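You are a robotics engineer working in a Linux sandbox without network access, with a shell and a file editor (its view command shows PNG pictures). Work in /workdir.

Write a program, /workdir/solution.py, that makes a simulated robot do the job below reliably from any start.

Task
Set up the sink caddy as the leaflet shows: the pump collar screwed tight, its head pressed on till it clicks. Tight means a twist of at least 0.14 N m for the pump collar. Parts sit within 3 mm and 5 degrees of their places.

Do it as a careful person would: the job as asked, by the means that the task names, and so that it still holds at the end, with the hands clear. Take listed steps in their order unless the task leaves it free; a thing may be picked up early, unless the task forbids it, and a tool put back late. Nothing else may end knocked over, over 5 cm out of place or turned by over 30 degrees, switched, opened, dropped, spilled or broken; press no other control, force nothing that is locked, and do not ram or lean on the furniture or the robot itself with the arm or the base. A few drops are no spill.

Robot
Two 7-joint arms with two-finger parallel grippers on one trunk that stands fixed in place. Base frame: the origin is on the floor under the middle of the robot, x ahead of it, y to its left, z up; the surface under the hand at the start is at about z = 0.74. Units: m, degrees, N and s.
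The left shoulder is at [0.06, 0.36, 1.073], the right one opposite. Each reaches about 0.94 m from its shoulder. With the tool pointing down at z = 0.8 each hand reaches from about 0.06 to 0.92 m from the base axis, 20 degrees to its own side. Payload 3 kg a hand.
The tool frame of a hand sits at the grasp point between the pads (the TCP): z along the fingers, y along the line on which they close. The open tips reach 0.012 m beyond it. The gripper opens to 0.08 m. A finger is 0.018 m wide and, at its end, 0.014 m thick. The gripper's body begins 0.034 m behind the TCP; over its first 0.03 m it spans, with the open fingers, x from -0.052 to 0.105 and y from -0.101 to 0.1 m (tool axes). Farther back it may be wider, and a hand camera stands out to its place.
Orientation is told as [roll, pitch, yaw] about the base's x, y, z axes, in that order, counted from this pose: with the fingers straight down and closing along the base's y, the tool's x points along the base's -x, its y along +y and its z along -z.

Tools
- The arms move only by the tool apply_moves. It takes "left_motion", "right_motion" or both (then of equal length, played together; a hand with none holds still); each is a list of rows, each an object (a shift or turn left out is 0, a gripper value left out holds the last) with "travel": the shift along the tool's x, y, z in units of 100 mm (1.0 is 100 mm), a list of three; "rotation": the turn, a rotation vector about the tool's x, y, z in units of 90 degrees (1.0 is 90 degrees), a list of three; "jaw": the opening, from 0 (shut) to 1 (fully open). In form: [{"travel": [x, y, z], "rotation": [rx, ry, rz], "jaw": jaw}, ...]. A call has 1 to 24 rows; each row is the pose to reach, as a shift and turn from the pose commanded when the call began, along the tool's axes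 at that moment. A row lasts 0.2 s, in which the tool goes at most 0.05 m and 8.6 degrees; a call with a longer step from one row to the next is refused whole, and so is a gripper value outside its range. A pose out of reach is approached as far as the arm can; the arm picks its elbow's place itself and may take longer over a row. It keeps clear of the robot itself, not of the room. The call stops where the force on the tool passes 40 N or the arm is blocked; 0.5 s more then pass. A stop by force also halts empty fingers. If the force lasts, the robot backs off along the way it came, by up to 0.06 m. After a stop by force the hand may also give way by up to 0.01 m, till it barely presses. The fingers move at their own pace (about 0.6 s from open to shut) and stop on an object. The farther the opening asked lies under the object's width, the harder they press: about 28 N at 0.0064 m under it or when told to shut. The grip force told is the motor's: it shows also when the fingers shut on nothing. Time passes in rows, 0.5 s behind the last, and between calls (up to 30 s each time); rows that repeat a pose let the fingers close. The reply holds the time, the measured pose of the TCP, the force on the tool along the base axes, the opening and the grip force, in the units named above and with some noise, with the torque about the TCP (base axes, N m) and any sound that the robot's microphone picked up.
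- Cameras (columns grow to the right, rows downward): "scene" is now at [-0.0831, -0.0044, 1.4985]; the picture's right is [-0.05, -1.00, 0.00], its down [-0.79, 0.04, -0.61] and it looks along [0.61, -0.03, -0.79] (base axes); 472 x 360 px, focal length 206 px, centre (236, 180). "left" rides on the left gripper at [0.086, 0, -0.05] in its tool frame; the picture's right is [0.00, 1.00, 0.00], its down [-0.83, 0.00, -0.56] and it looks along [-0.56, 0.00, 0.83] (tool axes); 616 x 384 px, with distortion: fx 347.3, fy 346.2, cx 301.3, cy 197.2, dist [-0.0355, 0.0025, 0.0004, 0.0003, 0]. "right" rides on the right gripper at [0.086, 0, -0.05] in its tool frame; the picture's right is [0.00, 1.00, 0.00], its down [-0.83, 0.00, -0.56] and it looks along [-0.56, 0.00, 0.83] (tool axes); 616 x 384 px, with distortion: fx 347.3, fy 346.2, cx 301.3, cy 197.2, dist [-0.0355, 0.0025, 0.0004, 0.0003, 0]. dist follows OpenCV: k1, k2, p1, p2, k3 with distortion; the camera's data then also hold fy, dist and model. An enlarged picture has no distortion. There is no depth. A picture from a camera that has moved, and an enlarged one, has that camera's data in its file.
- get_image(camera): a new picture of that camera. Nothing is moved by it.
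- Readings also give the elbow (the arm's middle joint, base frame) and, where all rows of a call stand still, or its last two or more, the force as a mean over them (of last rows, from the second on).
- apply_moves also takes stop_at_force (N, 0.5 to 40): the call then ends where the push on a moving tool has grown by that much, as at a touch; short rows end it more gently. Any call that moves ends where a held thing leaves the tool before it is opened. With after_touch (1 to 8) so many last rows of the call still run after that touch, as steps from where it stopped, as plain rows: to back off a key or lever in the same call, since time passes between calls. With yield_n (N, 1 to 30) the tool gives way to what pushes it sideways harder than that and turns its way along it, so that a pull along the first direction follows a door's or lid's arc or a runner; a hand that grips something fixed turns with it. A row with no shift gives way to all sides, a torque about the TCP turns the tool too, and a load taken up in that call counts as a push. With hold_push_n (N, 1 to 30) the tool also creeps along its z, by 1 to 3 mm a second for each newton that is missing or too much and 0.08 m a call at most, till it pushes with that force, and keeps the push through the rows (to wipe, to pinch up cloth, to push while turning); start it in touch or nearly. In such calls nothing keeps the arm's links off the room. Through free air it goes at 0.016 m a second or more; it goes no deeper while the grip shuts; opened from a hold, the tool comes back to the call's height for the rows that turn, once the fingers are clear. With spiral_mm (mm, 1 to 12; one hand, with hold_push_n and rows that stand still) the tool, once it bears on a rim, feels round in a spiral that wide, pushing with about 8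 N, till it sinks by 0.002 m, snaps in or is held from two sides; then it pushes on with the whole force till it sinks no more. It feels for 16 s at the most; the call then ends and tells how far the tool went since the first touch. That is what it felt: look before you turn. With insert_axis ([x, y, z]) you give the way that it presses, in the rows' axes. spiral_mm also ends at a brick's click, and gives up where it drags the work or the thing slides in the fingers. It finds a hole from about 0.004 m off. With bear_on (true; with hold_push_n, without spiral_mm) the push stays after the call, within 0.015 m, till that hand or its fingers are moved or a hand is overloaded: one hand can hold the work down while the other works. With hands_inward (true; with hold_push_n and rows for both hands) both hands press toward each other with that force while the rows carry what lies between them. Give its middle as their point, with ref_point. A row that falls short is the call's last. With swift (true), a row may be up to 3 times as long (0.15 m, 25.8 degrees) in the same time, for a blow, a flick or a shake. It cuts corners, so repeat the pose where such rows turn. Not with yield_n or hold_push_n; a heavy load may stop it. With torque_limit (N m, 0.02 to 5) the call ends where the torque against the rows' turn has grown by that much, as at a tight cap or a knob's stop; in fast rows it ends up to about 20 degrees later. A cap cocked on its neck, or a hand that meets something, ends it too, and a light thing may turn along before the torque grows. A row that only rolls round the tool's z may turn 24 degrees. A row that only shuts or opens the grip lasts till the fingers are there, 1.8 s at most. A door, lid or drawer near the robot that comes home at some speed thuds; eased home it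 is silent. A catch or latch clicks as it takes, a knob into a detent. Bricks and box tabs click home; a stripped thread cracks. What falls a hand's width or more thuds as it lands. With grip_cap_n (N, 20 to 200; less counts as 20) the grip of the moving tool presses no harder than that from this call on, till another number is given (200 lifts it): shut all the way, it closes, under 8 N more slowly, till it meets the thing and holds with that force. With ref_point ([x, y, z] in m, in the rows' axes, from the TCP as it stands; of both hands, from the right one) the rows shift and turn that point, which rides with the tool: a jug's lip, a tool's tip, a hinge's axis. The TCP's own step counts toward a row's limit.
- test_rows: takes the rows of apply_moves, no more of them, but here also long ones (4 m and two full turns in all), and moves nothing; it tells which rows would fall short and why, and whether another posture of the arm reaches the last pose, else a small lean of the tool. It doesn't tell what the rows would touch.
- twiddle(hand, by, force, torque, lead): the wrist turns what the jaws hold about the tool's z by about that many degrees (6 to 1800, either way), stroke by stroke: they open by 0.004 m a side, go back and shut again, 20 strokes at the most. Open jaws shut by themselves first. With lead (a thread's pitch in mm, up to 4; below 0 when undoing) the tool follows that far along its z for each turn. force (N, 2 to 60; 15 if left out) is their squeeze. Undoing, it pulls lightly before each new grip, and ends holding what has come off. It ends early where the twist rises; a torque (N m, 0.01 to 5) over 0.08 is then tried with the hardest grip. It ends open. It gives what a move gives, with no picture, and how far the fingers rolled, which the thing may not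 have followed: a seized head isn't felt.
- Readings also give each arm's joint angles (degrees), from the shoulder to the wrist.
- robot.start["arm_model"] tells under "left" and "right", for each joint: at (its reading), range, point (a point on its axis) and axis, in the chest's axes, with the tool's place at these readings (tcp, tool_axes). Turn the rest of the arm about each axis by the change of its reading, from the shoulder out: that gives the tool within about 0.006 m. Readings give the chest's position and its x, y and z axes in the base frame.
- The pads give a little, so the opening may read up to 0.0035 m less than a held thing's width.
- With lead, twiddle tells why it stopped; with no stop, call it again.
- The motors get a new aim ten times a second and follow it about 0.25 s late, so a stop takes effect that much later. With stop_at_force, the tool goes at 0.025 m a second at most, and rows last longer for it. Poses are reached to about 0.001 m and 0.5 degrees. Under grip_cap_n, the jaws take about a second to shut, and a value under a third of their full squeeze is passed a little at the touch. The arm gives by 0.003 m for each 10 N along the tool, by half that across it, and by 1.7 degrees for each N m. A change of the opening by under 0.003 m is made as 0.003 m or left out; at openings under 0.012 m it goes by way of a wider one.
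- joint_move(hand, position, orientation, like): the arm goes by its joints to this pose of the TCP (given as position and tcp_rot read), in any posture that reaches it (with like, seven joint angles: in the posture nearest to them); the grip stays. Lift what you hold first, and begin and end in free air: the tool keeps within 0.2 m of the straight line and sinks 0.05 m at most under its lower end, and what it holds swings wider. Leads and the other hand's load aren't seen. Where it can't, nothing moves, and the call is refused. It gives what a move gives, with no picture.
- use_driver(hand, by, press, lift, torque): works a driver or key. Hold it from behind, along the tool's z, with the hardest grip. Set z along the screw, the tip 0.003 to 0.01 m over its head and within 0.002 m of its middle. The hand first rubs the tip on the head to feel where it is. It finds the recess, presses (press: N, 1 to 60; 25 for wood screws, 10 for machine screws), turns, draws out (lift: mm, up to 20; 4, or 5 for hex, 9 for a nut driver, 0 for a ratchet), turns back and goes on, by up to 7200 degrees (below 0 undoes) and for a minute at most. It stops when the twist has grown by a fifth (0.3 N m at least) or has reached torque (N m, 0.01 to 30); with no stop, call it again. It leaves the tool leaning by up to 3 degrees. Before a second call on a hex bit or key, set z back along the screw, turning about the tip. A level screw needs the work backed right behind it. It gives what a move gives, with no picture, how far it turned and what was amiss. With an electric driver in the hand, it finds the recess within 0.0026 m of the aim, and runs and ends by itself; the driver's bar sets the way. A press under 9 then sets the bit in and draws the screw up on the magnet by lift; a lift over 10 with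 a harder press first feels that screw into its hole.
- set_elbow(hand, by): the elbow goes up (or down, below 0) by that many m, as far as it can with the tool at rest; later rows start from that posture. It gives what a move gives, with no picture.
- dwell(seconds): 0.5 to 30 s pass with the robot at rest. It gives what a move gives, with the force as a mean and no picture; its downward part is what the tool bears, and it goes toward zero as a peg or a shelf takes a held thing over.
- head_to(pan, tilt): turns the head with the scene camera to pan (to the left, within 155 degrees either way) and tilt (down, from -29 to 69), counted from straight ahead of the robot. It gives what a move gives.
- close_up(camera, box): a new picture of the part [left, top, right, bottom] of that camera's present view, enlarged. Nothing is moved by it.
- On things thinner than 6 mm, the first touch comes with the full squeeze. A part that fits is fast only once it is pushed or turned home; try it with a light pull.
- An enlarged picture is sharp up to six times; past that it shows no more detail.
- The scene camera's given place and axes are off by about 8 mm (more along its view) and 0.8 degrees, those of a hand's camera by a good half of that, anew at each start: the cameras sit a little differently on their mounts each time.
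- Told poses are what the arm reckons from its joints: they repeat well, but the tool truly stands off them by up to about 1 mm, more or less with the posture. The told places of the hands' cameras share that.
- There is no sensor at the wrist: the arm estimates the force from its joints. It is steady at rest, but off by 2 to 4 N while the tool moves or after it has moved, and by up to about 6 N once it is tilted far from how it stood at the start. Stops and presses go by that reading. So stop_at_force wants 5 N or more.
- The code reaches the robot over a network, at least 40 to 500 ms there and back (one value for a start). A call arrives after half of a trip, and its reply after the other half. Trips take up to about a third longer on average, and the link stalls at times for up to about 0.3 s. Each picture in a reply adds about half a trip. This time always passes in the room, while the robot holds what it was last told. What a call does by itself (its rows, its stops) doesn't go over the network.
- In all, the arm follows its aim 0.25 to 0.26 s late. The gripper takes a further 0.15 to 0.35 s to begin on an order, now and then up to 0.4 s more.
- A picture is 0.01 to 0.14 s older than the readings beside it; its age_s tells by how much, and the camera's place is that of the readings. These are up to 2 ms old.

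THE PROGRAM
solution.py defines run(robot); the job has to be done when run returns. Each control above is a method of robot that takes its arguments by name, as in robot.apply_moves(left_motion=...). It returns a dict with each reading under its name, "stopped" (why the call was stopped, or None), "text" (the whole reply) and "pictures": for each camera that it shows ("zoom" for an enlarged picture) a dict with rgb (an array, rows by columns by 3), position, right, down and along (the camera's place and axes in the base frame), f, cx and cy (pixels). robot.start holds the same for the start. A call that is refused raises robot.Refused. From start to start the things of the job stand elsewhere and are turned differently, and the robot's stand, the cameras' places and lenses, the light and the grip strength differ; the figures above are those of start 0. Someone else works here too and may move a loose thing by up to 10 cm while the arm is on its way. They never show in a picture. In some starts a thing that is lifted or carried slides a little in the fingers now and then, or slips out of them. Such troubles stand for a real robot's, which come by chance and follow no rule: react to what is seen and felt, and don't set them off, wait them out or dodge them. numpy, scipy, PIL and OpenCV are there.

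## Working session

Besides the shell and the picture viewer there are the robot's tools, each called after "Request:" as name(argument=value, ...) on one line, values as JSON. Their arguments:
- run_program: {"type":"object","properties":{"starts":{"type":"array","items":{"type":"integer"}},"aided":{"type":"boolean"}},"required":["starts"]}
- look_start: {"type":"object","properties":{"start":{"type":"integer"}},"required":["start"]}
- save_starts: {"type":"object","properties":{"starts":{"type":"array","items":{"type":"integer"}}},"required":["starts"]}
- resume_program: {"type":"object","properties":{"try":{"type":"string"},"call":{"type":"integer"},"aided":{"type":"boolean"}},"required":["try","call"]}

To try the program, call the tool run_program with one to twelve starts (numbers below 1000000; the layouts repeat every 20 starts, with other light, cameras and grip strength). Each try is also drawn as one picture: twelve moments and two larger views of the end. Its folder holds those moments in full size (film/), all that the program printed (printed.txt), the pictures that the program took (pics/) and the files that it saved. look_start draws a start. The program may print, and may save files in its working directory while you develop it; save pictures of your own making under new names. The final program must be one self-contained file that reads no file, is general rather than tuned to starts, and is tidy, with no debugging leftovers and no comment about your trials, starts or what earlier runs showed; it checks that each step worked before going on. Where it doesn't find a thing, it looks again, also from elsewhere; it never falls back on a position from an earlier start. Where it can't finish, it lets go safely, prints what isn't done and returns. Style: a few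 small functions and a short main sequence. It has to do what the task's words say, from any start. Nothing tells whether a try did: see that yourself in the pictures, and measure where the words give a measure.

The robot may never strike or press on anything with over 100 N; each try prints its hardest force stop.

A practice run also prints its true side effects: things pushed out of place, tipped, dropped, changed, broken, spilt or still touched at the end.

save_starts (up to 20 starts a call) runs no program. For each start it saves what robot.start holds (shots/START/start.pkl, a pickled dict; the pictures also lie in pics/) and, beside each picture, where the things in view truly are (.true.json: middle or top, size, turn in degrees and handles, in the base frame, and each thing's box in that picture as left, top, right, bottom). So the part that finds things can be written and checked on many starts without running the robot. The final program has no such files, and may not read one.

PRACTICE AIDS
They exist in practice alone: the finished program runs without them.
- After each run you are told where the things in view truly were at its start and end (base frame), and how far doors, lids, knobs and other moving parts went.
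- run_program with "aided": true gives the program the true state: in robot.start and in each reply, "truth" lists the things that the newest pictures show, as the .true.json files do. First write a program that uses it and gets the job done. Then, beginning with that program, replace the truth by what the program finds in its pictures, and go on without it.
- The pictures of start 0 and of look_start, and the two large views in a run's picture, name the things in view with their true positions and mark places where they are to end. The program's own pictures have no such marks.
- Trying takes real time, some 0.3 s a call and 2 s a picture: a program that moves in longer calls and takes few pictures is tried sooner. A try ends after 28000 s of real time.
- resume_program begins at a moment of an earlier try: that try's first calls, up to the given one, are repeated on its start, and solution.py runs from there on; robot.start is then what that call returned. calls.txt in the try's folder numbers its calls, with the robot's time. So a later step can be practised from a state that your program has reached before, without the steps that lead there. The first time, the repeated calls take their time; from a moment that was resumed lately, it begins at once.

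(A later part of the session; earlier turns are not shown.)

```bash
cd /workdir; sed -n 1,70p src/d_arms.py; cat src/e_finding.py
```

```text
# ------------------------------------------------------------------ the arms

DOWN = turned(Y, 180)
SLIP = "left the tool"
Load = namedtuple("Load", "name T width")     # what a hand holds, its pose in the tool's frame, its width there


def hand_points(widths, step=0.008):
    """Points all over the hand, for each of these openings."""
    finger, fine, coarse = FINGER.surface(step * 0.6), PALM.surface(step), PALM.surface(step * 1.4)
    palm = np.r_[fine[fine[:, 2] > -0.07], coarse[coarse[:, 2] <= -0.07]]
    spread = np.r_[0 * palm, 0 * finger + Y / 2, 0 * finger - Y / 2]
    return np.float32(np.r_[palm, finger, finger * (1, -1, 1)] + np.multiply.outer(widths, spread))


def hand_room(distance, tools, widths):
    """The least of the distances of the hand's points, for each tool pose and opening."""
    return in_batches(100, lambda some, theirs: distance(carry(np.float32(some), hand_points(theirs))).min(1), tools, widths)


class Arm:
    """Kinematics, bulk and plain moves of one arm."""

    def __init__(self, link, side):
        model, chest = link.now["arm_model"][side], np.array(link.now["chest position"])
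        self.link, self.side, self.zero = link, side, np.array(model["at"])
        self.low, self.high = np.array(model["range"]).T + [[6], [-6]]
        self.high[5] = 130
        self.pivots, self.axes = np.array(model["point"]) + chest, unit(np.array(model["axis"]))
        self.tool = frame(model["tcp"] + chest, model["tool_axes"][2], model["tool_axes"][1])
        self.balls, self.trail = self.bulk(), []
        camera = link.now["pictures"][side]
        self.mount = Mount(MOUNT, inv(self.pose) @ frame(camera["position"], camera["along"], camera["down"]))
        self.aim = self.pose    # the commanded pose, from which rows count
        self.load, self.parked = None, self.joints

    def bulk(self):
        """Balls that cover the links: the link's number, the middle and the radius."""
        (shoulder, _, upper, elbow, wrist, _, flange), axes = self.pivots, self.axes
        back = axes[4] * np.sign(axes[4] @ (elbow - wrist))
        balls = [(2, shoulder + s * (upper - shoulder), 0.072) for s in (0.35, 0.6, 0.85)]
        balls += [(2, elbow + s * axes[3], 0.066) for s in (-0.05, 0, 0.05)]
        balls += [(4, wrist + s * back, 0.064) for s in (0.36, 0.3, 0.24, 0.18, 0.12)]
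        balls += [(4, wrist + s * back + side * axes[5], 0.056) for s in (0, 0.07) for side in (-0.07, 0, 0.07)]
        balls += [(5, flange - s * self.tool[:3, 2], 0.057) for s in (0.06, 0.1, 0.14)]
        return [np.array(column) for column in zip(*balls)]

    joints = property(lambda self: np.array(self.link.now[self.side + "_joint angles"]))
    width = property(lambda self: self.link.now[self.side + "_gripper_width"])
    held = property(lambda self: self.pose @ self.load.T)
    is_empty = property(lambda self: self.width < 0.001 or self.link.now[self.side + "_finger_force"] < 1)

    @property
    def pose(self):
        T = pose(self.link.now[self.side + "_position"])
        T[:3, :3] = Rotation.from_euler("xyz", self.link.now[self.side + "_tcp_rot"], degrees=True).as_matrix()
        return T @ DOWN

    @contextmanager
    def supposed_at(self, joints):
        """Let plans be made as if the arm had this posture."""
        key, real = self.side + "_joint angles", self.joints
        self.link.now[key] = joints
        try:
            yield
        finally:
            self.link.now[key] = real

    def links(self, joints):


# ------------------------------------------------------------------ finding things

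NEARBY = (-0.02, -0.02, -0.012, -8, -8, -8), (0.02, 0.02, 0.024, 8, 8, 8)     # how far a part may be off a guess


def grid_points(xs, ys, zs):
    return np.stack(np.meshgrid(np.arange(*xs), np.arange(*ys), zs, indexing="ij"), -1).astype(np.float32)


def colour_share(colour, points, pictures):
    """For each point, in how large a share of the pictures that show it it has this colour."""
    total, seen = 0, 0
    for picture in pictures:
        colours = picture.features("colours", 2, picture.pixels(points))
        total, seen = total + colours[..., 3] * agreement(colours, COLOURS[colour]), seen + colours[..., 3]
    return total / (seen + 0.5)


def note_table_colour(picture):
    """Learn from a picture from above what the table looks like in this camera."""
    points = grid_points((0.42, 0.8, 0.01), (-0.6, 0.5, 0.01), [TABLE_Z]).reshape(-1, 3)
    colours = sample(picture.colours(1), picture.pixels(points[~picture.hidden(points)])[None])[0] + picture.mount.table_colour
    colours = colours[np.abs(colours[:, :2] - (0.19, 0.36)).max(1) < 0.12]
    picture.mount.table_colour = np.median(colours[colours[:, 2] > np.median(colours[:, 2]) - 0.1], 0) - np.float32(0.04 * Z)


def table_edge(pictures, outward, span, along, by_colour):
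    """Where, within the span, the table ends in this direction at a straight edge."""
    offsets, slopes, steps = np.arange(*span, 0.002), np.linspace(-0.09, 0.09, 19), np.arange(*along, 0.01)
    way, places = X + Y - np.abs(outward), offsets[:, None, None] + slopes[:, None] * (steps - steps.mean())
    points, total = places[..., None] * np.abs(outward) + steps[:, None] * way + TABLE_Z * Z, 0
    for picture in pictures:
        pixels = picture.pixels(points)
        edges, (u, v) = picture.features("edges", 2, pixels), np.moveaxis(unit(picture.pixels(points + 0.001 * way) - pixels), -1, 0)
        total = total + edges[..., 0] * (u * u - v * v) + edges[..., 1] * 2 * u * v
    if by_colour:
        inside, outside = [colour_share("table", points + step * outward, pictures) for step in (-0.02, 0.02)]
        total = total * (inside - outside + 0.1)
    return places[np.unravel_index(total.sum(-1).argmax(), places.shape[:2])]


def settler(world, name):
    """A function that sets poses of this thing down on the table, on the board, or on the caddy and into its pockets."""
    points = SHAPES[name].surface(SHAPES[name].radius / 5)
    slabs = [(slab, inv(world.poses[slab]).astype(np.float32)) for slab in ("board", "caddy") if slab in world.poses and name in PARTS]

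    def settle(poses):
        placed = carry(poses.astype(np.float32), points)
        heights = placed[..., 2] - TABLE_Z
        for slab, into in slabs:
            local, half = carry(into, placed), SHAPES[slab].pieces[0]["half"]
            over = (np.abs(local[..., 0]) < half[0]) & (np.abs(local[..., 1]) < half[1])
            sunk = slab == "caddy" and SHAPES[slab].distance(local[over] * (X + Y) + 0.024 * Z) > -0.002
            heights[over] -= 2 * half[2] - 0.02 * sunk
        poses[:, 2, 3] -= heights.min(1)
        return poses
    return settle


def seeds_for(world, name, pictures, count=30000):
    """Resting poses of the thing, strewn where the pictures have its colour."""
    shape, (colour, rests) = SHAPES[name], SOUGHT[name]
    step = max(0.005, shape.radius / 15)
    spots = grid_points((world.front, 1.1, step), (-0.8, world.wall, step), TABLE_Z + np.array([0.018, 0.03, 0.045, 0.065, 0.09]))
    spots = spots[remoteness(name, spots[:, :, 0]) < 0.25]
    weights = colour_share(colour, spots, pictures) * (world.distance(spots, UNSEEN + (name,), 0.004) > 0.003)
    weights = (weights.max(1) + 0.02).astype(float) ** 5 * np.exp(-20 * remoteness(name, spots[:, 0]))
    weights *= 1 + 30 * nearness(world, name, spots[:, 0])
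    spots = spots[RANDOM.choice(len(spots), count, p=weights / weights.sum()), 0] + RANDOM.uniform(-0.5, 0.5, (count, 3)) * step
    skin = shape.skin()
    marks = RANDOM.choice(skin[np.isclose(skin[:, 3:9], COLOURS[colour]).all(1), :3], count)
    return pose(spots, np.outer(RANDOM.uniform(0, 360, count), Z)) @ pose(turn=rests)[RANDOM.integers(len(rests), size=count)] @ pose(-marks)


def remoteness(name, points):
    """How far points lie outside the arms' working area or, for the leaflet, the ground behind it."""
    return np.maximum(norm(points[..., :2] - ((0.85, 0) if name == "leaflet" else (0.55, 0.1)), axis=-1) - 0.38, 0)


def nearness(world, name, points):
    """1 for points where the thing was last known to be, falling to 0 away from there."""
    return np.exp(-(norm(points[..., :2] - world.link.traces.get(name, 9 * X)[:2], axis=-1) / 0.12) ** 2)


def askew(name, poses, rests):
    """By what angle the thing at these poses is tipped from the nearest of these ways to rest."""
    ups = every(pose(turn=rests), PARTS[name].turns if name in PARTS else PLAIN)[:, 2, :3]
    return np.degrees(np.arccos((poses[:, 2, :3] @ ups.T).max(1).clip(-1, 1)))


def refine(world, name, T, pictures):
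    """Fit a thing that is at rest; a part that nearly stands upright is tried as standing."""
    shape, others = SHAPES[name], world.solids(name)
    if name in FURNITURE:
        return fit(shape, T, pictures, others, 0.008, LEVEL, free=())
    T, score = fit(shape, T, pictures, others, 0.004, (0.004, 0.004, 0.002, 6, 6, 6))
    if lean(T) < 8:
        level = frame(carry(T, shape.middle)[0], Z, T[:3, 1]) @ pose(-shape.middle)
        level = level if name == "rail" else settler(world, name)(level[None])[0]
        if gap(T, level)[0] < 0.005:
            level, level_score = fit(shape, level, pictures, others, 0.002, LEVEL)
            if level_score > score - 0.04:
                return level, level_score
    return T, score


def is_same(name, A, B):
    """Whether the thing takes up the same space at both poses."""
    return np.abs(SHAPES[name].distance(carry(inv(B) @ A, SHAPES[name].skin()[:300, :3]))).max() < 0.002 + 0.03 * SHAPES[name].radius


def find(world, name, pictures, guesses=()):
    """The likeliest pose of the thing, at or near the guesses or at rest anywhere, and how well its outline fits the pictures."""
    shape, settle, large = SHAPES[name], settler(world, name), name in FURNITURE
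    for picture in pictures:
        picture.cover(world.solids(name))

    def doubt(poses):
        middles, points = middle_of(name, poses), carry(poses, shape.skin()[:30, :3])
        overlap = np.maximum(-world.distance(points, UNSEEN + (name,), 0.001) - 0.002, 0).mean(1)
        overhang, near = np.maximum(world.front - middles[:, 0], 0), nearness(world, name, middles)
        tipped = lean(poses) * (name in ("cup", "grid", "head")) * (1 - near) / 1500
        propped = np.clip(askew(name, poses, SOUGHT[name][1]) - 8, 0, 20) * (name != "rail") / 170
        return 200 * (overlap + overhang) + tipped + propped + 1.5 * remoteness(name, middles) - 0.08 * near

    found = search(shape, in_batches(1000, settle, seeds_for(world, name, pictures)), pictures, settle, doubt,
                   blur=max(0.004, shape.radius / 15), tilt=not large)
    near = [search_near(shape, T, pictures, doubt, pose(middle_of(name, T)), NEARBY, 6000)[0] for T in guesses if not large]
    poses, scores = map(np.array, zip(*[refine(world, name, T, pictures) for T in [*found, *guesses, *near]]))
    best = (0.7 * scores + likeness(shape, poses, pictures, 0.003 if large else 0.001) - doubt(poses)).argmax()
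    for picture in pictures:
        picture.cover(())
    return poses[best], scores[best]
```

```bash
cd /workdir; cat src/f_planning.py
```

```text
# ------------------------------------------------------------------ where the parts go and how they can be held

ROUND, SQUARE, OBLONG, PLAIN = [turned(Z, np.arange(0, 360, step)) for step in (15, 90, 180, 360)]

# In the leaflet's order: what each part sits on, its place there, how deep it is put in and how much deeper it goes
# when it is fastened (all in mm), and its symmetries.
Part = namedtuple("Part", "host place depth draw turns")
PARTS = {"bottle": Part("caddy", (-80, -11, 14), 20, 0, SQUARE),
         "collar": Part("bottle", (0, 0, 87.3), 77, 5.7, ROUND),
         "head": Part("collar", (0, 0, 30), 4, 6.5, PLAIN),
         "grid": Part("caddy", (0, -11, 14), 20, 0, OBLONG),
         "scourer": Part("caddy", (0, -11, 19), 37, 0, np.array([np.eye(4), pose((0, 0, 0.09), (180, 0, 0))])),
         "cup": Part("caddy", (80, -11, 14), 20, 0, ROUND),
         "brush": Part("caddy", (80, -11, 19), 33, 0, ROUND),
         "rail": Part("caddy", (0, 50, 14), 20, 0, OBLONG)}

# The ways to hold each part: middle (mm), closing direction, width (mm) and reluctance.
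HOLDS = {
    "bottle": [((0, 0, 70), Y, 50, 0), ((0, 0, 55), Y, 50, 0.2)] + [((0, 0, 99), way, 24, 2) for way in circle(24)[:6]],
    "collar": [((0, 0, 9), Y, 33, 0), ((0, 13.5, 8.75), Z, 17.5, 4), ((0, 0, 29), Y, 13.6, 3)] + [((0, 0, z), Y, 6.2, 3) for z in (-30, -45, -60)],
    "head": [(z * Z + 7 * abs(way[1]) * aside, way, 25, 2 * abs(way[1]) + (z - 14) / 4)
             for way, aside, _ in ROUND[np.arange(-4, 5), :3, :3].swapaxes(1, 2) for z in (14, 18)]
    + [((0, -28, 17), X, 7.6, 4), ((0, -15, 16), Y, 54.7, 3)],
    "grid": [((0, 42.5, 34), Y, 3, 0), ((0, 42.5, 34), X, 38, 0.5), ((0, 0, 3), X, 38, 1), ((0, 42.5, 14), X, 38, 2)]
    + [hold for side in (-1, 1) for hold in (((11 * side, 42.5, 28), Y, 3, 2), ((15 * side, 0, 2.5), Z, 5, 3), ((0, 22 * side, 0), X, 38, 2))],
    "scourer": [((x, 0, z), Y, 68, abs(x) / 7 + (72 - z) / 27) for x in (0, -7, 7) for z in (72, 45)]
    + [((0, y, z), X, 30, abs(y) / 60 + (72 - z) / 27) for y in (0, -18, 18) for z in (72, 45)],
    "cup": [((0, 0, 34), Y, 54, 0), ((0, 25.4, 34), Y, 3, 1), ((0, 0, 20), Y, 54, 0.5)],
    "brush": [((0, 0, 62), Y, 30, 0), ((0, 0, 35), Y, 42, 0.5)],
    "rail": [((x, 0, 136), Y, 8, abs(x) / 30) for x in (0, -25, 25)] + [((90, 0, z), X, 8, 4 + abs(z - 70) / 20) for z in (50, 70)],
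}
SPARE = 0.013       # how much wider than a part the fingers open
SQUASH = 0.6        # the share of its width to which the soft scourer is squeezed
HOVER = 0.07        # how far back from a grasp the hand stops to look
TIGHT, AMPLE = 0.0025, 0.012        # the least room that the hand needs, and all that it needs


def place_of(world, name, fastened=False):
    """Where the part is to be put, or to end once it is fastened."""
    part = PARTS[name]
    place = (part.place + Z * part.draw * (not fastened)) / 1000
    return frame(carry(world.poses[part.host], place)[0], Z, world.poses["caddy"][:3, 1])


def seatings(world, name, fastened=False):
    """The poses that the part may have in its place: the rail has play in its holes."""
    return list(every(place_of(world, name, fastened), turned(X, np.array((0, -2.2, 2.2) if name == "rail" else (0,)))))


def nearest(name, T, goal):
    """The pose, of all that the part's symmetries make equal to the goal, that is least turned from T."""
    if PARTS[name].turns is ROUND:
        return frame(goal[:3, 3], goal[:3, 2], T[:3, 1])
    goals = every(goal, PARTS[name].turns)
    return goals[gap(T, goals)[1].argmin()]


def is_home(world, name, T, leeway=1.0, fastened=False):
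    """Whether the part at T is well within 3 mm and 5 degrees of its place, or on its way there if yet to be fastened."""
    goal, middle = nearest(name, T, place_of(world, name, True)), pose(SHAPES[name].middle)
    shift, play = (T @ middle - goal @ middle)[:3, 3], 0 if fastened else PARTS[name].draw / 1000
    shift[2] -= np.clip(shift[2], 0, play)
    return norm(shift) < leeway * 0.002 and gap(T, goal)[1] < leeway * (6 if play else 3.2)


Grasps = namedtuple("Grasps", "tools widths costs")     # tool poses on a part, and the width and reluctance of each


def valid(name, grasps):
    """Those of the grasps at which only the pads meet the part."""
    distance = SHAPES[name].distance
    for back, spare, need in ((0, 0.004, 0.001), (0, SPARE, 0.0018), (0.015, SPARE, 0.0018), (0.03, SPARE, 0.0018)):
        keep = hand_room(distance, grasps.tools @ pose(-back * Z), grasps.widths + spare) > need
        grasps = Grasps(*[column[keep] for column in grasps])
    return grasps


def joined(*sets):
    return Grasps(*map(np.concatenate, zip(*sets)))


def grasps_of(name):
    memo, backs = SHAPES[name].memo, {"head": (0, 4, 8), "collar": (0, 4, 8), "rail": (0, 9.5)}.get(name, (0,))
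    if "grasps" not in memo:
        found = [(tool, width / 1000, reluctance + 0.06 * back) for middle, closing, width, reluctance in HOLDS[name] for back in backs
                 for tool in every(frame(np.array(middle) / 1000, -Y if closing is Z else -Z, closing),
                                   turned(Y, np.arange(0, 360, 15)), OBLONG, pose(-back * Z / 1000))]
        memo["grasps"] = valid(name, Grasps(*map(np.array, zip(*found))))
    return memo["grasps"]


def way_out(world, name, T):
    """The shift, upward if possible, by which the part comes free of what is around it."""
    ways = unit(np.r_[[Z], Z + 0.4 * circle(8), Z + circle(8)])
    points = carry(T, SHAPES[name].surface(0.004)) + ways[:, None, None] * np.linspace(0.015, 0.075, 7)[:, None, None]
    room = world.distance(points, (name,), 0.006).min((1, 2))
    return 0.075 * (Z if name == "rail" else ways[(room + 0.02 * ways[:, 2]).argmax()])


def tools_on(name, T, grasps):
    """The tool poses of the grasps, for each of the part's symmetries."""
    if PARTS[name].turns is ROUND and lean(T) > 3:
        T = frame(T[:3, 3], T[:3, 2], np.cross(Z, T[:3, 2]))
    return every(T, PARTS[name].turns, grasps.tools).reshape(-1, len(grasps.tools), 4, 4)


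def clearance(world, tools, widths, shift, skip, least=TIGHT):
    """The room that the open hand has on its way to the tool poses and away from them by the shift."""
    room, widths = np.where(lean(tools) > 85, AMPLE, -1), np.broadcast_to(widths, tools.shape[:-2])
    for back, share in ((0, 0), (0.012, 0), (0.03, 0), (0.05, 0), (HOVER, 0), (0, 0.25), (0, 0.5), (0, 0.75), (0, 1)):
        left = room >= least
        here = hand_room(lambda points: world.distance(points, skip, AMPLE),
                         pose(share * shift + 0.001 * Z) @ tools[left] @ pose(-back * Z), widths[left] + SPARE)
        room[left] = np.minimum(room[left], here if back or share else np.where(here < TIGHT, here, AMPLE))
    return room


def odd_grasps(world, name):
    """Grasps a little off those that come nearest to fitting into a tight spot."""
    T, grasps = world.poses[name], grasps_of(name)
    tools = tools_on(name, T, grasps)
    room = clearance(world, tools, grasps.widths, way_out(world, name, T), (name,), -0.012)
    turn, k = np.unravel_index(np.repeat(np.argsort(-room, axis=None)[:40], 60), room.shape)
    shifts = RANDOM.uniform(-1, 1, (len(k), 6)) * (0.005, 0, 0.003, 8, 8, 8)
    odd = valid(name, Grasps(grasps.tools[k] @ pose(shifts[:, :3], shifts[:, 3:]), grasps.widths[k], grasps.costs[k] + 3))
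    room = clearance(world, tools_on(name, T, odd)[np.unique(turn)], odd.widths, way_out(world, name, T), (name,)).max(0)
    return Grasps(*[column[np.argsort(-room)[:60]] for column in odd])


def efforts(world, tools, widths, shift, skip):
    """For each arm and tool pose, what it costs to come there and to leave by the shift, and the arm's posture."""
    room = clearance(world, tools, widths, shift, skip)
    cost, free = ((180 - lean(tools)) / 60) ** 2 + ((AMPLE - room) / 0.007) ** 2, room >= TIGHT
    costs, joints = np.full((2,) + cost.shape, np.inf), np.zeros((2,) + cost.shape + (7,))
    for side, arm in enumerate(world.arms if free.any() else ()):
        joints[side][free], effort = world.postures(arm, tools[free])
        for ends in (tools[free] @ pose(-HOVER * Z), pose(shift) @ tools[free]):
            there, reached = arm.solve(ends, joints[side][free])
            reached &= (np.abs(there - joints[side][free]).max(1) < 45) & (world.room_for_arm(arm, there) > 0.012)
            effort[~reached] = np.inf
        costs[side][free] = cost[free] + effort
    return costs, joints


Hold = namedtuple("Hold", "T shift tool joints")
Job = namedtuple("Job", "kind name arm width take put")


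class Holds:
    """For each arm and grasp of a part at T: the cost, the tool's pose and the posture, coming or going by the shift."""

    def __init__(self, world, name, T, shift, grasps, skip=()):
        self.T, self.shift, tools = T, shift, tools_on(name, T, grasps)
        costs, joints = efforts(world, tools, grasps.widths, shift, skip + (name,))
        turn, (side, grasp) = costs.argmin(1), np.indices((2, len(grasps.tools)))
        self.costs, self.tools, self.joints = costs.min(1) + grasps.costs / 2, tools[turn, grasp], joints[side, turn, grasp]

    def __getitem__(self, k):
        return Hold(self.T, self.shift, self.tools[k], self.joints[k])


def cheapest(costs):
    return np.unravel_index(costs.argmin(), costs.shape)


# ------------------------------------------------------------------ planning the next move of a part

def free_spots(world, name, holds, avoid):
    """A few roomy places on the table or the board, well apart, that an arm with a good hold reaches; one of them is for both arms."""
    spots = grid_points((world.front + 0.1, 0.75, 0.02), (-0.55, world.wall - 0.14, 0.02), [TABLE_Z + 0.01]).reshape(-1, 3)
    inside = (SHAPES["board"].pieces[0]["half"] - np.abs(carry(inv(world.poses["board"]), spots)))[:, :2].min(1)
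    low = np.min([np.abs(inside), world.distance(spots, (name, "board"), 0.15, floor=False),
                  world.distance(spots + 0.085 * Z, (name,), 0.15, floor=False)], 0)
    high = np.min([world.distance(spots + z * Z, (name, "board", "caddy"), 0.16, floor=False) for z in (0.03, 0.1)], 0)
    worth = high + np.minimum(low, 0.08) - 0.04 * (inside > 0) + 0.1 * (1 - norm(spots[:, :2] - (0.45, -0.1), axis=1))
    worth[low < SHAPES[name].radius + 0.01] = 0
    for place in avoid:
        worth[norm(spots[:, :2] - place[:2], axis=1) < 0.2] = 0
    reach = np.array([norm((spots - arm.pivots[0])[:, :2], axis=1) for arm in world.arms])
    strain = 0.02 * (holds.costs.min(1, keepdims=True) - holds.costs.min()) + np.maximum(reach - 0.74, 0) ** 2 * 6
    worth -= np.minimum(strain.min(0), 1)
    for within in (True, reach.max(0) < 0.8, True, True):
        if (worth * within).max() > 0:
            spot = spots[(worth * within).argmax()]
            worth[norm(spots - spot, axis=1) < 0.12] = 0
            yield spot


def resting_poses(world, name, holds, avoid):
    """Poses in which the part could be set down for a while."""
    rest = SOUGHT[name][1][0]
    yaws = PLAIN if PARTS[name].turns is ROUND and rest in STANDING else SQUARE
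    for spot in free_spots(world, name, holds, avoid):
        yield from settler(world, name)(every(pose(spot), yaws, pose(turn=rest), pose(-SHAPES[name].middle)))


def first_holds(world, name):
    """The grasps to choose from, and their holds of the part as it is now: in a hand, or at rest."""
    grasps = grasps_of(name)
    for side, arm in enumerate(world.arms):
        if arm.load:
            grasps = joined(grasps, Grasps([inv(arm.load.T)], [arm.load.width], [0]))
            holds = Holds(world, name, arm.held, 0 * Z, grasps)
            holds.costs[:], holds.costs[side, -1] = np.inf, 0
            return grasps, holds
    T = world.poses[name]
    holds = Holds(world, name, T, way_out(world, name, T), grasps)
    if holds.costs.min() > 5:
        grasps = joined(grasps, odd_grasps(world, name))
        holds = Holds(world, name, T, holds.shift, grasps)
    return grasps, holds


def cheapest_chain(holds, final, direct):
    """The cost of the cheapest chain of transfers from the first holds to the second, or to any, and its first stop."""
    costs = np.array([[(a.costs + b.costs).min() for b in holds] for a in holds])
    costs = np.where((np.arange(len(holds)) == 1) & final, costs, 1.5 + costs / 2)
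    costs[0, 1] += 0 if direct else 100
    totals, before = dijkstra(costs, indices=0, return_predecessors=True)
    end = stop = 1 if final else 1 + totals[1:].argmin()
    while before[stop] > 0:
        stop = before[stop]
    return totals[end], stop


def plan(world, name, direct=True, away_from=()):
    """The next move that brings the part nearer to its place or, if places are given, away from them."""
    grasps, first = first_holds(world, name)
    job = None
    if np.isfinite(first.costs.min()):
        job = plan_transfer(world, name, first, grasps, direct, away_from)
    elif not away_from and name in world.poses:
        blocker = blocker_of(world, name)
        job = blocker and plan(world, blocker, away_from=[first.T[:3, 3]])
    job = job or name in world.poses and plan_shove(world, name)
    if not job:
        raise Trouble(f"no way to move the {name}")
    return job


def plan_transfer(world, name, first, grasps, direct, avoid):
    """Take the part to its place or, if no hold suits both ends, to where it can be taken in a better way."""
    holds, final, cost = [first], not avoid, np.inf
    places = [(place_of(world, name), PARTS[name].depth / 1000)] * final
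    for T, depth in places + [(T, 0) for T in resting_poses(world, name, first, avoid)]:
        holds.append(Holds(world, name, T, (depth + 0.015) * Z, grasps))
        cost, stop = cheapest_chain(holds, final, direct or name == "rail")
        if name == "rail" and final and cost > 7:
            return plan_hand_over(world, first, grasps) or plan_transfer(world, name, first, grasps, direct, [first.T[:3, 3]])
        if cost < 4.5 + first.costs.min() * (not depth) or name == "rail" and final:
            break
    if np.isinf(cost):
        return plan_tipping(world, name, first, grasps, avoid)
    k = cheapest(first.costs + holds[stop].costs)
    return Job("insert" if final and stop == 1 else "set down", name, world.arms[k[0]], grasps.widths[k[1]], first[k], holds[stop][k])


def best_job(options):
    return min([option for option in options if np.isfinite(option[0])], key=lambda option: option[0], default=(0, None))[1]


def plan_tipping(world, name, first, grasps, avoid):
    """Set a fallen part down as near to its usual way of resting as the hand can turn it; it settles by itself."""
    options, rests, settle = [], SOUGHT[name][1], settler(world, name)
    order = RANDOM.permutation(np.argwhere(first.costs < first.costs.min() + 3))[:30]
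    for spot, k in product(list(free_spots(world, name, first, avoid)), map(tuple, order)):
        held = inv(first.tools[k]) @ first.T
        poses = settle(every(pose(spot), SQUARE, DOWN, turned(Y, np.arange(-60, 61, 15)), held))
        costs, joints = [both[k[0]] for both in efforts(world, poses @ inv(held), grasps.widths[k[1]], 0.015 * Z, (name,))]
        costs += first.costs[k] / 2 + askew(name, poses, rests[:1]) / 12 + askew(name, poses, rests) / 20
        put = Hold(poses[costs.argmin()], 0 * Z, poses[costs.argmin()] @ inv(held), joints[costs.argmin()])
        options.append((costs.min(), Job("set down", name, world.arms[k[0]], grasps.widths[k[1]], first[k], put)))
    return best_job(options)


def plan_hand_over(world, first, grasps):
    """Hold the fallen rail upright by a leg, so that the other hand can take it by its bar."""
    options, by_leg, last = [], np.abs(grasps.tools[:, 0, 1]) > 0.7, last_holds(world, grasps)
    for T in every(pose([(0.45, -0.05, TABLE_Z + 0.1), (0.55, 0.05, TABLE_Z + 0.12), (0.45, 0.15, TABLE_Z + 0.18)]), ROUND[:12:2]):
        if world.distance(carry(T, SHAPES["rail"].surface(0.008)), ("rail",)).min() > 0.04:
            held_up = Holds(world, "rail", T, 0 * Z, grasps)
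            costs = np.where(by_leg, first.costs + held_up.costs, np.inf) + (held_up.costs + last.costs).min(1)[::-1, None]
            for side, k in enumerate(costs.argmin(1)):
                options.append((costs[side, k], Job("hand over", "rail", world.arms[side], grasps.widths[k], first[side, k], held_up[side, k])))
    options = sorted(filter(lambda option: np.isfinite(option[0]), options), key=lambda option: option[0])[:12]
    for k, (cost, job) in enumerate(options):
        with job.arm.supposed_at(job.put.joints), world.minding({"hand": job.put.tool}):
            options[k] = cost + plan_take_over(world, world.other(job.arm), job.put.T, last)[0], job
    return best_job(options)


def last_holds(world, grasps):
    """The holds of the rail at its place, for each arm once the other has made room."""
    left, right = world.arms
    with left.supposed_at(left.parked), right.supposed_at(right.parked):
        return Holds(world, "rail", place_of(world, "rail"), 0.035 * Z, grasps)


def plan_take_over(world, taker, T, last):
    """The cost and the job of taking the rail, which the other hand holds at T, in a way that suits the last holds."""
    side, grasps = world.arms.index(taker), grasps_of("rail")
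    here = Holds(world, "rail", T, 0.02 * Z, grasps)
    costs = here.costs[side] + last.costs[side, :len(grasps.tools)]
    k = side, costs.argmin()
    return costs.min(), Job("insert", "rail", taker, grasps.widths[k[1]], here[k], last[k])


def blocker_of(world, name):
    """The loose part, if any, that is most in the way of taking this one."""
    T, loose = world.poses[name], [other for other in PARTS if other not in world.placed + [name, "rail"]]
    loose.sort(key=lambda other: gap(T, world.poses[other])[0])
    for count in range(1, len(loose) + 1):
        if np.isfinite(Holds(world, name, T, 0.075 * Z, grasps_of(name), tuple(loose[:count])).costs.min()):
            return loose[count - 1]
    return None


def plan_shove(world, name):
    """Slide a part that cannot be gripped, with the shut fingers, to where it can."""
    T, options = world.poses[name], []
    points, middle = carry(T, SHAPES[name].surface(0.004)), middle_of(name, T)
    slants = pose(turn=np.r_[[0 * Z], 20 * circle(6), 40 * circle(6)])
    for way, length in product(circle(12), (0.03, 0.06, 0.1)):
        swept = points + 0.004 * Z + np.linspace(0.01, length, 8)[:, None, None] * way
        if world.distance(swept, (name,), 0.002).min() < 0.001 or swept[..., 0].min() < world.front + 0.03:
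            continue
        touch = points[(points @ (way + Z / 2) + 3 * np.abs((points - middle) @ np.cross(Z, way))).argmin()]
        tools = every(pose(touch - 0.025 * way + max(points[:, 2].min() + 0.018 - touch[2], 0) * Z), slants, DOWN, ROUND[::2])
        shift, after = (length + 0.012) * way, pose(length * way) @ T
        costs, joints = efforts(world, tools, -SPARE, shift, (name,))
        costs[:, clearance(world, tools, -SPARE, 0 * Z, ()) < TIGHT] = np.inf
        k = cheapest(costs)
        if np.isfinite(costs[k]):
            cost = costs[k] + 20 * length + min(Holds(world, name, after, 0.075 * Z, grasps_of(name)).costs.min(), RANDOM.uniform(20, 30))
            options.append((cost, Job("shove", name, world.arms[k[0]], 0, Hold(T, shift, tools[k[1]], joints[k]), Hold(after, *[None] * 3))))
    return best_job(options)
```

```bash
cd /workdir; cat src/g_looking.py
```

```text
# ------------------------------------------------------------------ looking

LIKELY, CERTAIN = 0.42, 0.6     # shares of a thing's outline that lie on edges; below the second, other poses are tried


def hand_solids(arm):
    return [(PALM, arm.pose)] + [(FINGER, T) for T in every(arm.pose, OBLONG, pose(Y * arm.width / 2))]


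def points_of(name, T, count=200):
    return carry(T, SHAPES[name].skin()[:count, :3]).reshape(-1, 3)


def look(world, arm, *clusters):
    """A picture from the hand's camera, and close-ups of those clusters of points that are small in it."""
    world.link.call("dwell", seconds=0.5)
    data = world.link.call("get_image", camera=arm.side)["pictures"][arm.side]
    wide = Picture(data, arm.pose, arm.mount, Slack(DRIFT), hand_solids(arm)[1:] + hand_solids(world.other(arm)))
    pictures = [wide]
    for points in clusters:
        pixels = wide.pixels(points[wide.shows(points)])
        half = max(np.ptp(pixels, axis=0) / wide.size * 0.6 + 0.04) * wide.size if 3 * len(pixels) > len(points) else wide.size
        if half[0] < 0.4 * wide.size[0]:
            middle = np.clip((pixels.min(0) + pixels.max(0)) / 2, half, wide.size - half)
            data = world.link.call("close_up", camera=arm.side, box=np.r_[middle - half, middle + half].round().astype(int).tolist())
            pictures.append(Picture(data["pictures"]["zoom"], wide.tool, arm.mount, wide.drift, wide.screens))
    return pictures


def aim(world, arm, eyes, point, costs=0.0, rolls=(0, 180)):
    """Bring the hand's camera to the best of these places, looking at the point."""
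    eyes = np.reshape(eyes, (-1, 3))
    down = np.where(np.abs(unit(point - eyes)[:, 2:]) > 0.9, -X, -Z)
    goals = every(frame(eyes, point - eyes, down), turned(Z, np.array(rolls)), inv(arm.mount.T))
    world.go(arm, goals, np.repeat(np.broadcast_to(costs, len(eyes)), len(rolls)))


def view(world, arm, eye, point, rolls=(0, 180)):
    """A picture of the point from about this place or, if need be, from a little higher and nearer to the robot."""
    eyes = eye + RANDOM.uniform(-0.015, 0.015, 3) * (X + Y) + np.outer((0, 0.04, 0.08), Z - X)
    aim(world, arm, eyes, np.array(point), (0, 1, 2), rolls)
    return look(world, arm)[0]


def watch(world, arm, points, screens, across=(), slant=45):
    """Aim at the points from where most are seen, not edge on, at about this slant and across the lines of sight given."""
    middle = (points.min(0) + points.max(0)) / 2
    ways = np.concatenate([np.cos(up) * circle(16) + np.sin(up) * Z for up in np.radians([20, 35, 50, 70])])
    eyes = middle + ways * (0.24 + norm(np.ptp(points, axis=0)) / 4)
    areas = np.sqrt((ways @ inv(np.cov(points.T) + 1e-6 * np.eye(3)) * ways).sum(1))
    costs = np.abs(np.degrees(np.arcsin(ways[:, 2])) - slant) / 60 + 3 * (1 - areas / areas.max()) ** 3 + RANDOM.uniform(0, 0.3, len(ways))
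    costs += [4 * hidden(points, eye, screens + hand_solids(world.other(arm))).mean() for eye in eyes]
    for eye in across:
        costs += 1.5 * (ways @ unit(eye - middle)) ** 4
    aim(world, arm, np.r_[eyes, eyes + 0.12 * ways], middle, np.r_[costs, costs + 0.5])


def eye_of(arm):
    return (arm.pose @ arm.mount.T)[:3, 3]


def side_views(world, arm, name, points, clusters, count, seen_from=(), slant=25):
    """Pictures of these points of a part from so many sides, as far as the arm can get there."""
    pictures, eyes = [], list(seen_from)
    for _ in range(count):
        with suppress(NoWay):
            watch(world, arm, points, world.solids(name), eyes, slant)
            pictures += look(world, arm, *clusters)
            eyes.append(eye_of(arm))
    return pictures


def park(world, *arms):
    """Take those of the arms that hold nothing out of the way."""
    for arm in arms:
        goal = pose((0.3, 0.38, 1.18) if arm.side == "left" else (0.3, -0.5, 1.15)) @ DOWN
        if not arm.load and gap(arm.pose, goal)[0] > 0.01:
            world.go(arm, goal, margin=0)
            arm.parked = arm.joints


def looker(world, y):
    """The arm on this side of the table, or the other one if its hand is full; the one not chosen makes room."""
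    arm = min(world.arms, key=lambda arm: (bool(arm.load), (arm.side == "left") != (y > 0)))
    park(world, world.other(arm))
    return arm


def seat_camera(picture):
    """Learn roughly how the camera sits on the hand from where the open finger tips appear."""
    note_table_colour(picture)
    span = (-0.015, 0.015, 0.0015)
    shifts = grid_points(span, span, np.arange(*span)).reshape(-1, 3)
    picture.mount.add(np.r_[-shifts[likeness(TIPS, pose(shifts), [picture.from_hand()], 0.001).argmax()], 0, 0, 0])
    fit(TIPS, np.eye(4), [picture.from_hand()], (), 0.002, FIXED, [picture.mount])


def calibrate(world, overviews):
    """Find the caddy, and learn from views of it and of the finger tips exactly how the cameras sit."""
    caddy, score = find(world, "caddy", overviews)
    if score < 0.15:
        raise Trouble("the caddy was not found")
    top, pictures = caddy[:3, 3] + 0.017 * Z, []
    for side in (-1, 1):
        arm = looker(world, side)
        for offset, rolls in (((-0.15, 0.08 * side, 0.28), (180,)), ((0, 0.17 * side, 0.3), (-90 * side,)), ((0, 0, 0.36), (0, 30, -30))):
            with suppress(NoWay):
                pictures.append(view(world, arm, top + offset, top, rolls))
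    guess = Guess(SHAPES["caddy"], caddy, pictures, LEVEL)
    adjust([guess], (), 0.01, [Slack(FIXED)])
    for reach in (0.008, 0.003):
        adjust([guess, Guess(TIPS, np.eye(4), [picture.from_hand() for picture in pictures])], (), reach,
               [arm.mount for arm in world.arms] + [picture.drift for picture in pictures])
    if guess.score < 0.35 or len(pictures) < 5:
        raise Trouble("the caddy could not be measured")
    world.note("caddy", guess.T)
    world.unsure.discard("caddy")
    return pictures


def first_look(world):
    """Set up the cameras and find the caddy, the table's near edge and the wall beside it."""
    pictures = [view(world, arm, (0.55, y, 1.22), (0.58, y, TABLE_Z), (180,)) for arm, y in zip(world.arms[::-1], (-0.22, 0.25))]
    for picture in pictures:
        seat_camera(picture)
    pictures += calibrate(world, pictures)
    world.front = table_edge(pictures, -X, (0.15, 0.55), (-0.5, 0.5), True).min() - 0.005
    world.wall = table_edge(pictures, Y, (0.47, 0.8), (0.4, 0.9), False).min() + 0.005
    return pictures


def overview(world):
    """Pictures of the table from above, and one of the leaflet from the front."""
    views = [((world.front + x, world.wall - y, 1.16), (world.front + 0.2, world.wall - y, TABLE_Z))
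             for x, y in ((0.27, 0.26), (0.08, 0.28), (0.08, 0.5), (0.27, 0.48), (0.27, 0.73), (0.08, 0.7))]
    pictures = []
    for eye, point in views + [((0.45, -0.1, 1.22), (0.88, -0.05, 0.83))]:
        with suppress(NoWay):
            pictures.append(view(world, looker(world, eye[1] - world.wall + 0.6), eye, point))
    return pictures


def make_sure(world, name, pictures=()):
    """Measure a thing from close by; in doubt, search those pictures and the given ones for it."""
    for enough in LIKELY - np.array((0, 0.03, 0.06)):
        T = world.poses[name]
        points = points_of(name, T)
        close = side_views(world, looker(world, T[1, 3] + 0.05), name, points, [points], 2, slant=60)
        if close:
            pictures = [*pictures, *close]
            T, score = refine(world, name, T, close)
            world.note(name, T if score > CERTAIN else find(world, name, close if score > LIKELY else pictures, [T])[0])
            if score > enough and is_same(name, T, world.poses[name]):
                world.link.traces[name] = middle_of(name, T)
                return world.unsure.discard(name)
    raise Trouble(f"the {name} was not found")


def look_round(world, name):
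    """Pictures from three sides of the ground where the part was last known to be."""
    ground = world.link.traces[name] * (X + Y) + (TABLE_Z + 0.02) * Z + np.r_[0.02 * circle(8), 0.06 * circle(16)]
    return side_views(world, looker(world, ground[0, 1] + 0.05), name, ground, [], 3, slant=60)


def take_stock(world):
    """Look over the table, and find whatever is not yet known, no longer where it was, or next to such a part."""
    pictures = (first_look(world) if "caddy" not in world.poses else []) + overview(world)
    if len(pictures) < 4:
        raise Trouble("the table could not be looked over")
    loose = [name for name in SOUGHT if name in world.poses and name not in world.placed]
    for name in loose:
        fitted, score = refine(world, name, world.poses[name], pictures)
        if score < 0.3 or not is_same(name, world.poses[name], fitted):
            world.unsure.add(name)
    for lost in sorted(world.unsure & set(PARTS) & set(world.link.traces)):
        pictures += look_round(world, lost)
        world.unsure.update(name for name in loose if name in PARTS and nearness(world, lost, middle_of(name, world.poses[name])) > 0.5)
    sought = [name for name in SOUGHT if name in world.unsure]
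    before = {name: [world.poses.pop(name)] for name in sought if name in PARTS and name in world.poses}
    for name in sought:
        T, score = find(world, name, pictures, likely_poses(world, name) + before.get(name, []))
        if name in FURNITURE and score < 0.25:
            raise Trouble(f"the {name} was not found")
        world.note(name, T)
    world.unsure -= {"board", "leaflet"}
    for name in sorted(world.unsure, key=lambda name: world.poses[name][1, 3]):
        with suppress(Trouble):
            make_sure(world, name, pictures)


def likely_poses(world, name):
    """Where a part may be without resting on anything flat: at its place or, for the rail, in its stand."""
    at_place = [place_of(world, name)] if name in PARTS and PARTS[name].host in ["caddy"] + world.placed else []
    return at_place + ([world.poses["board"] @ RAIL_STAND] if name == "rail" else [])
```

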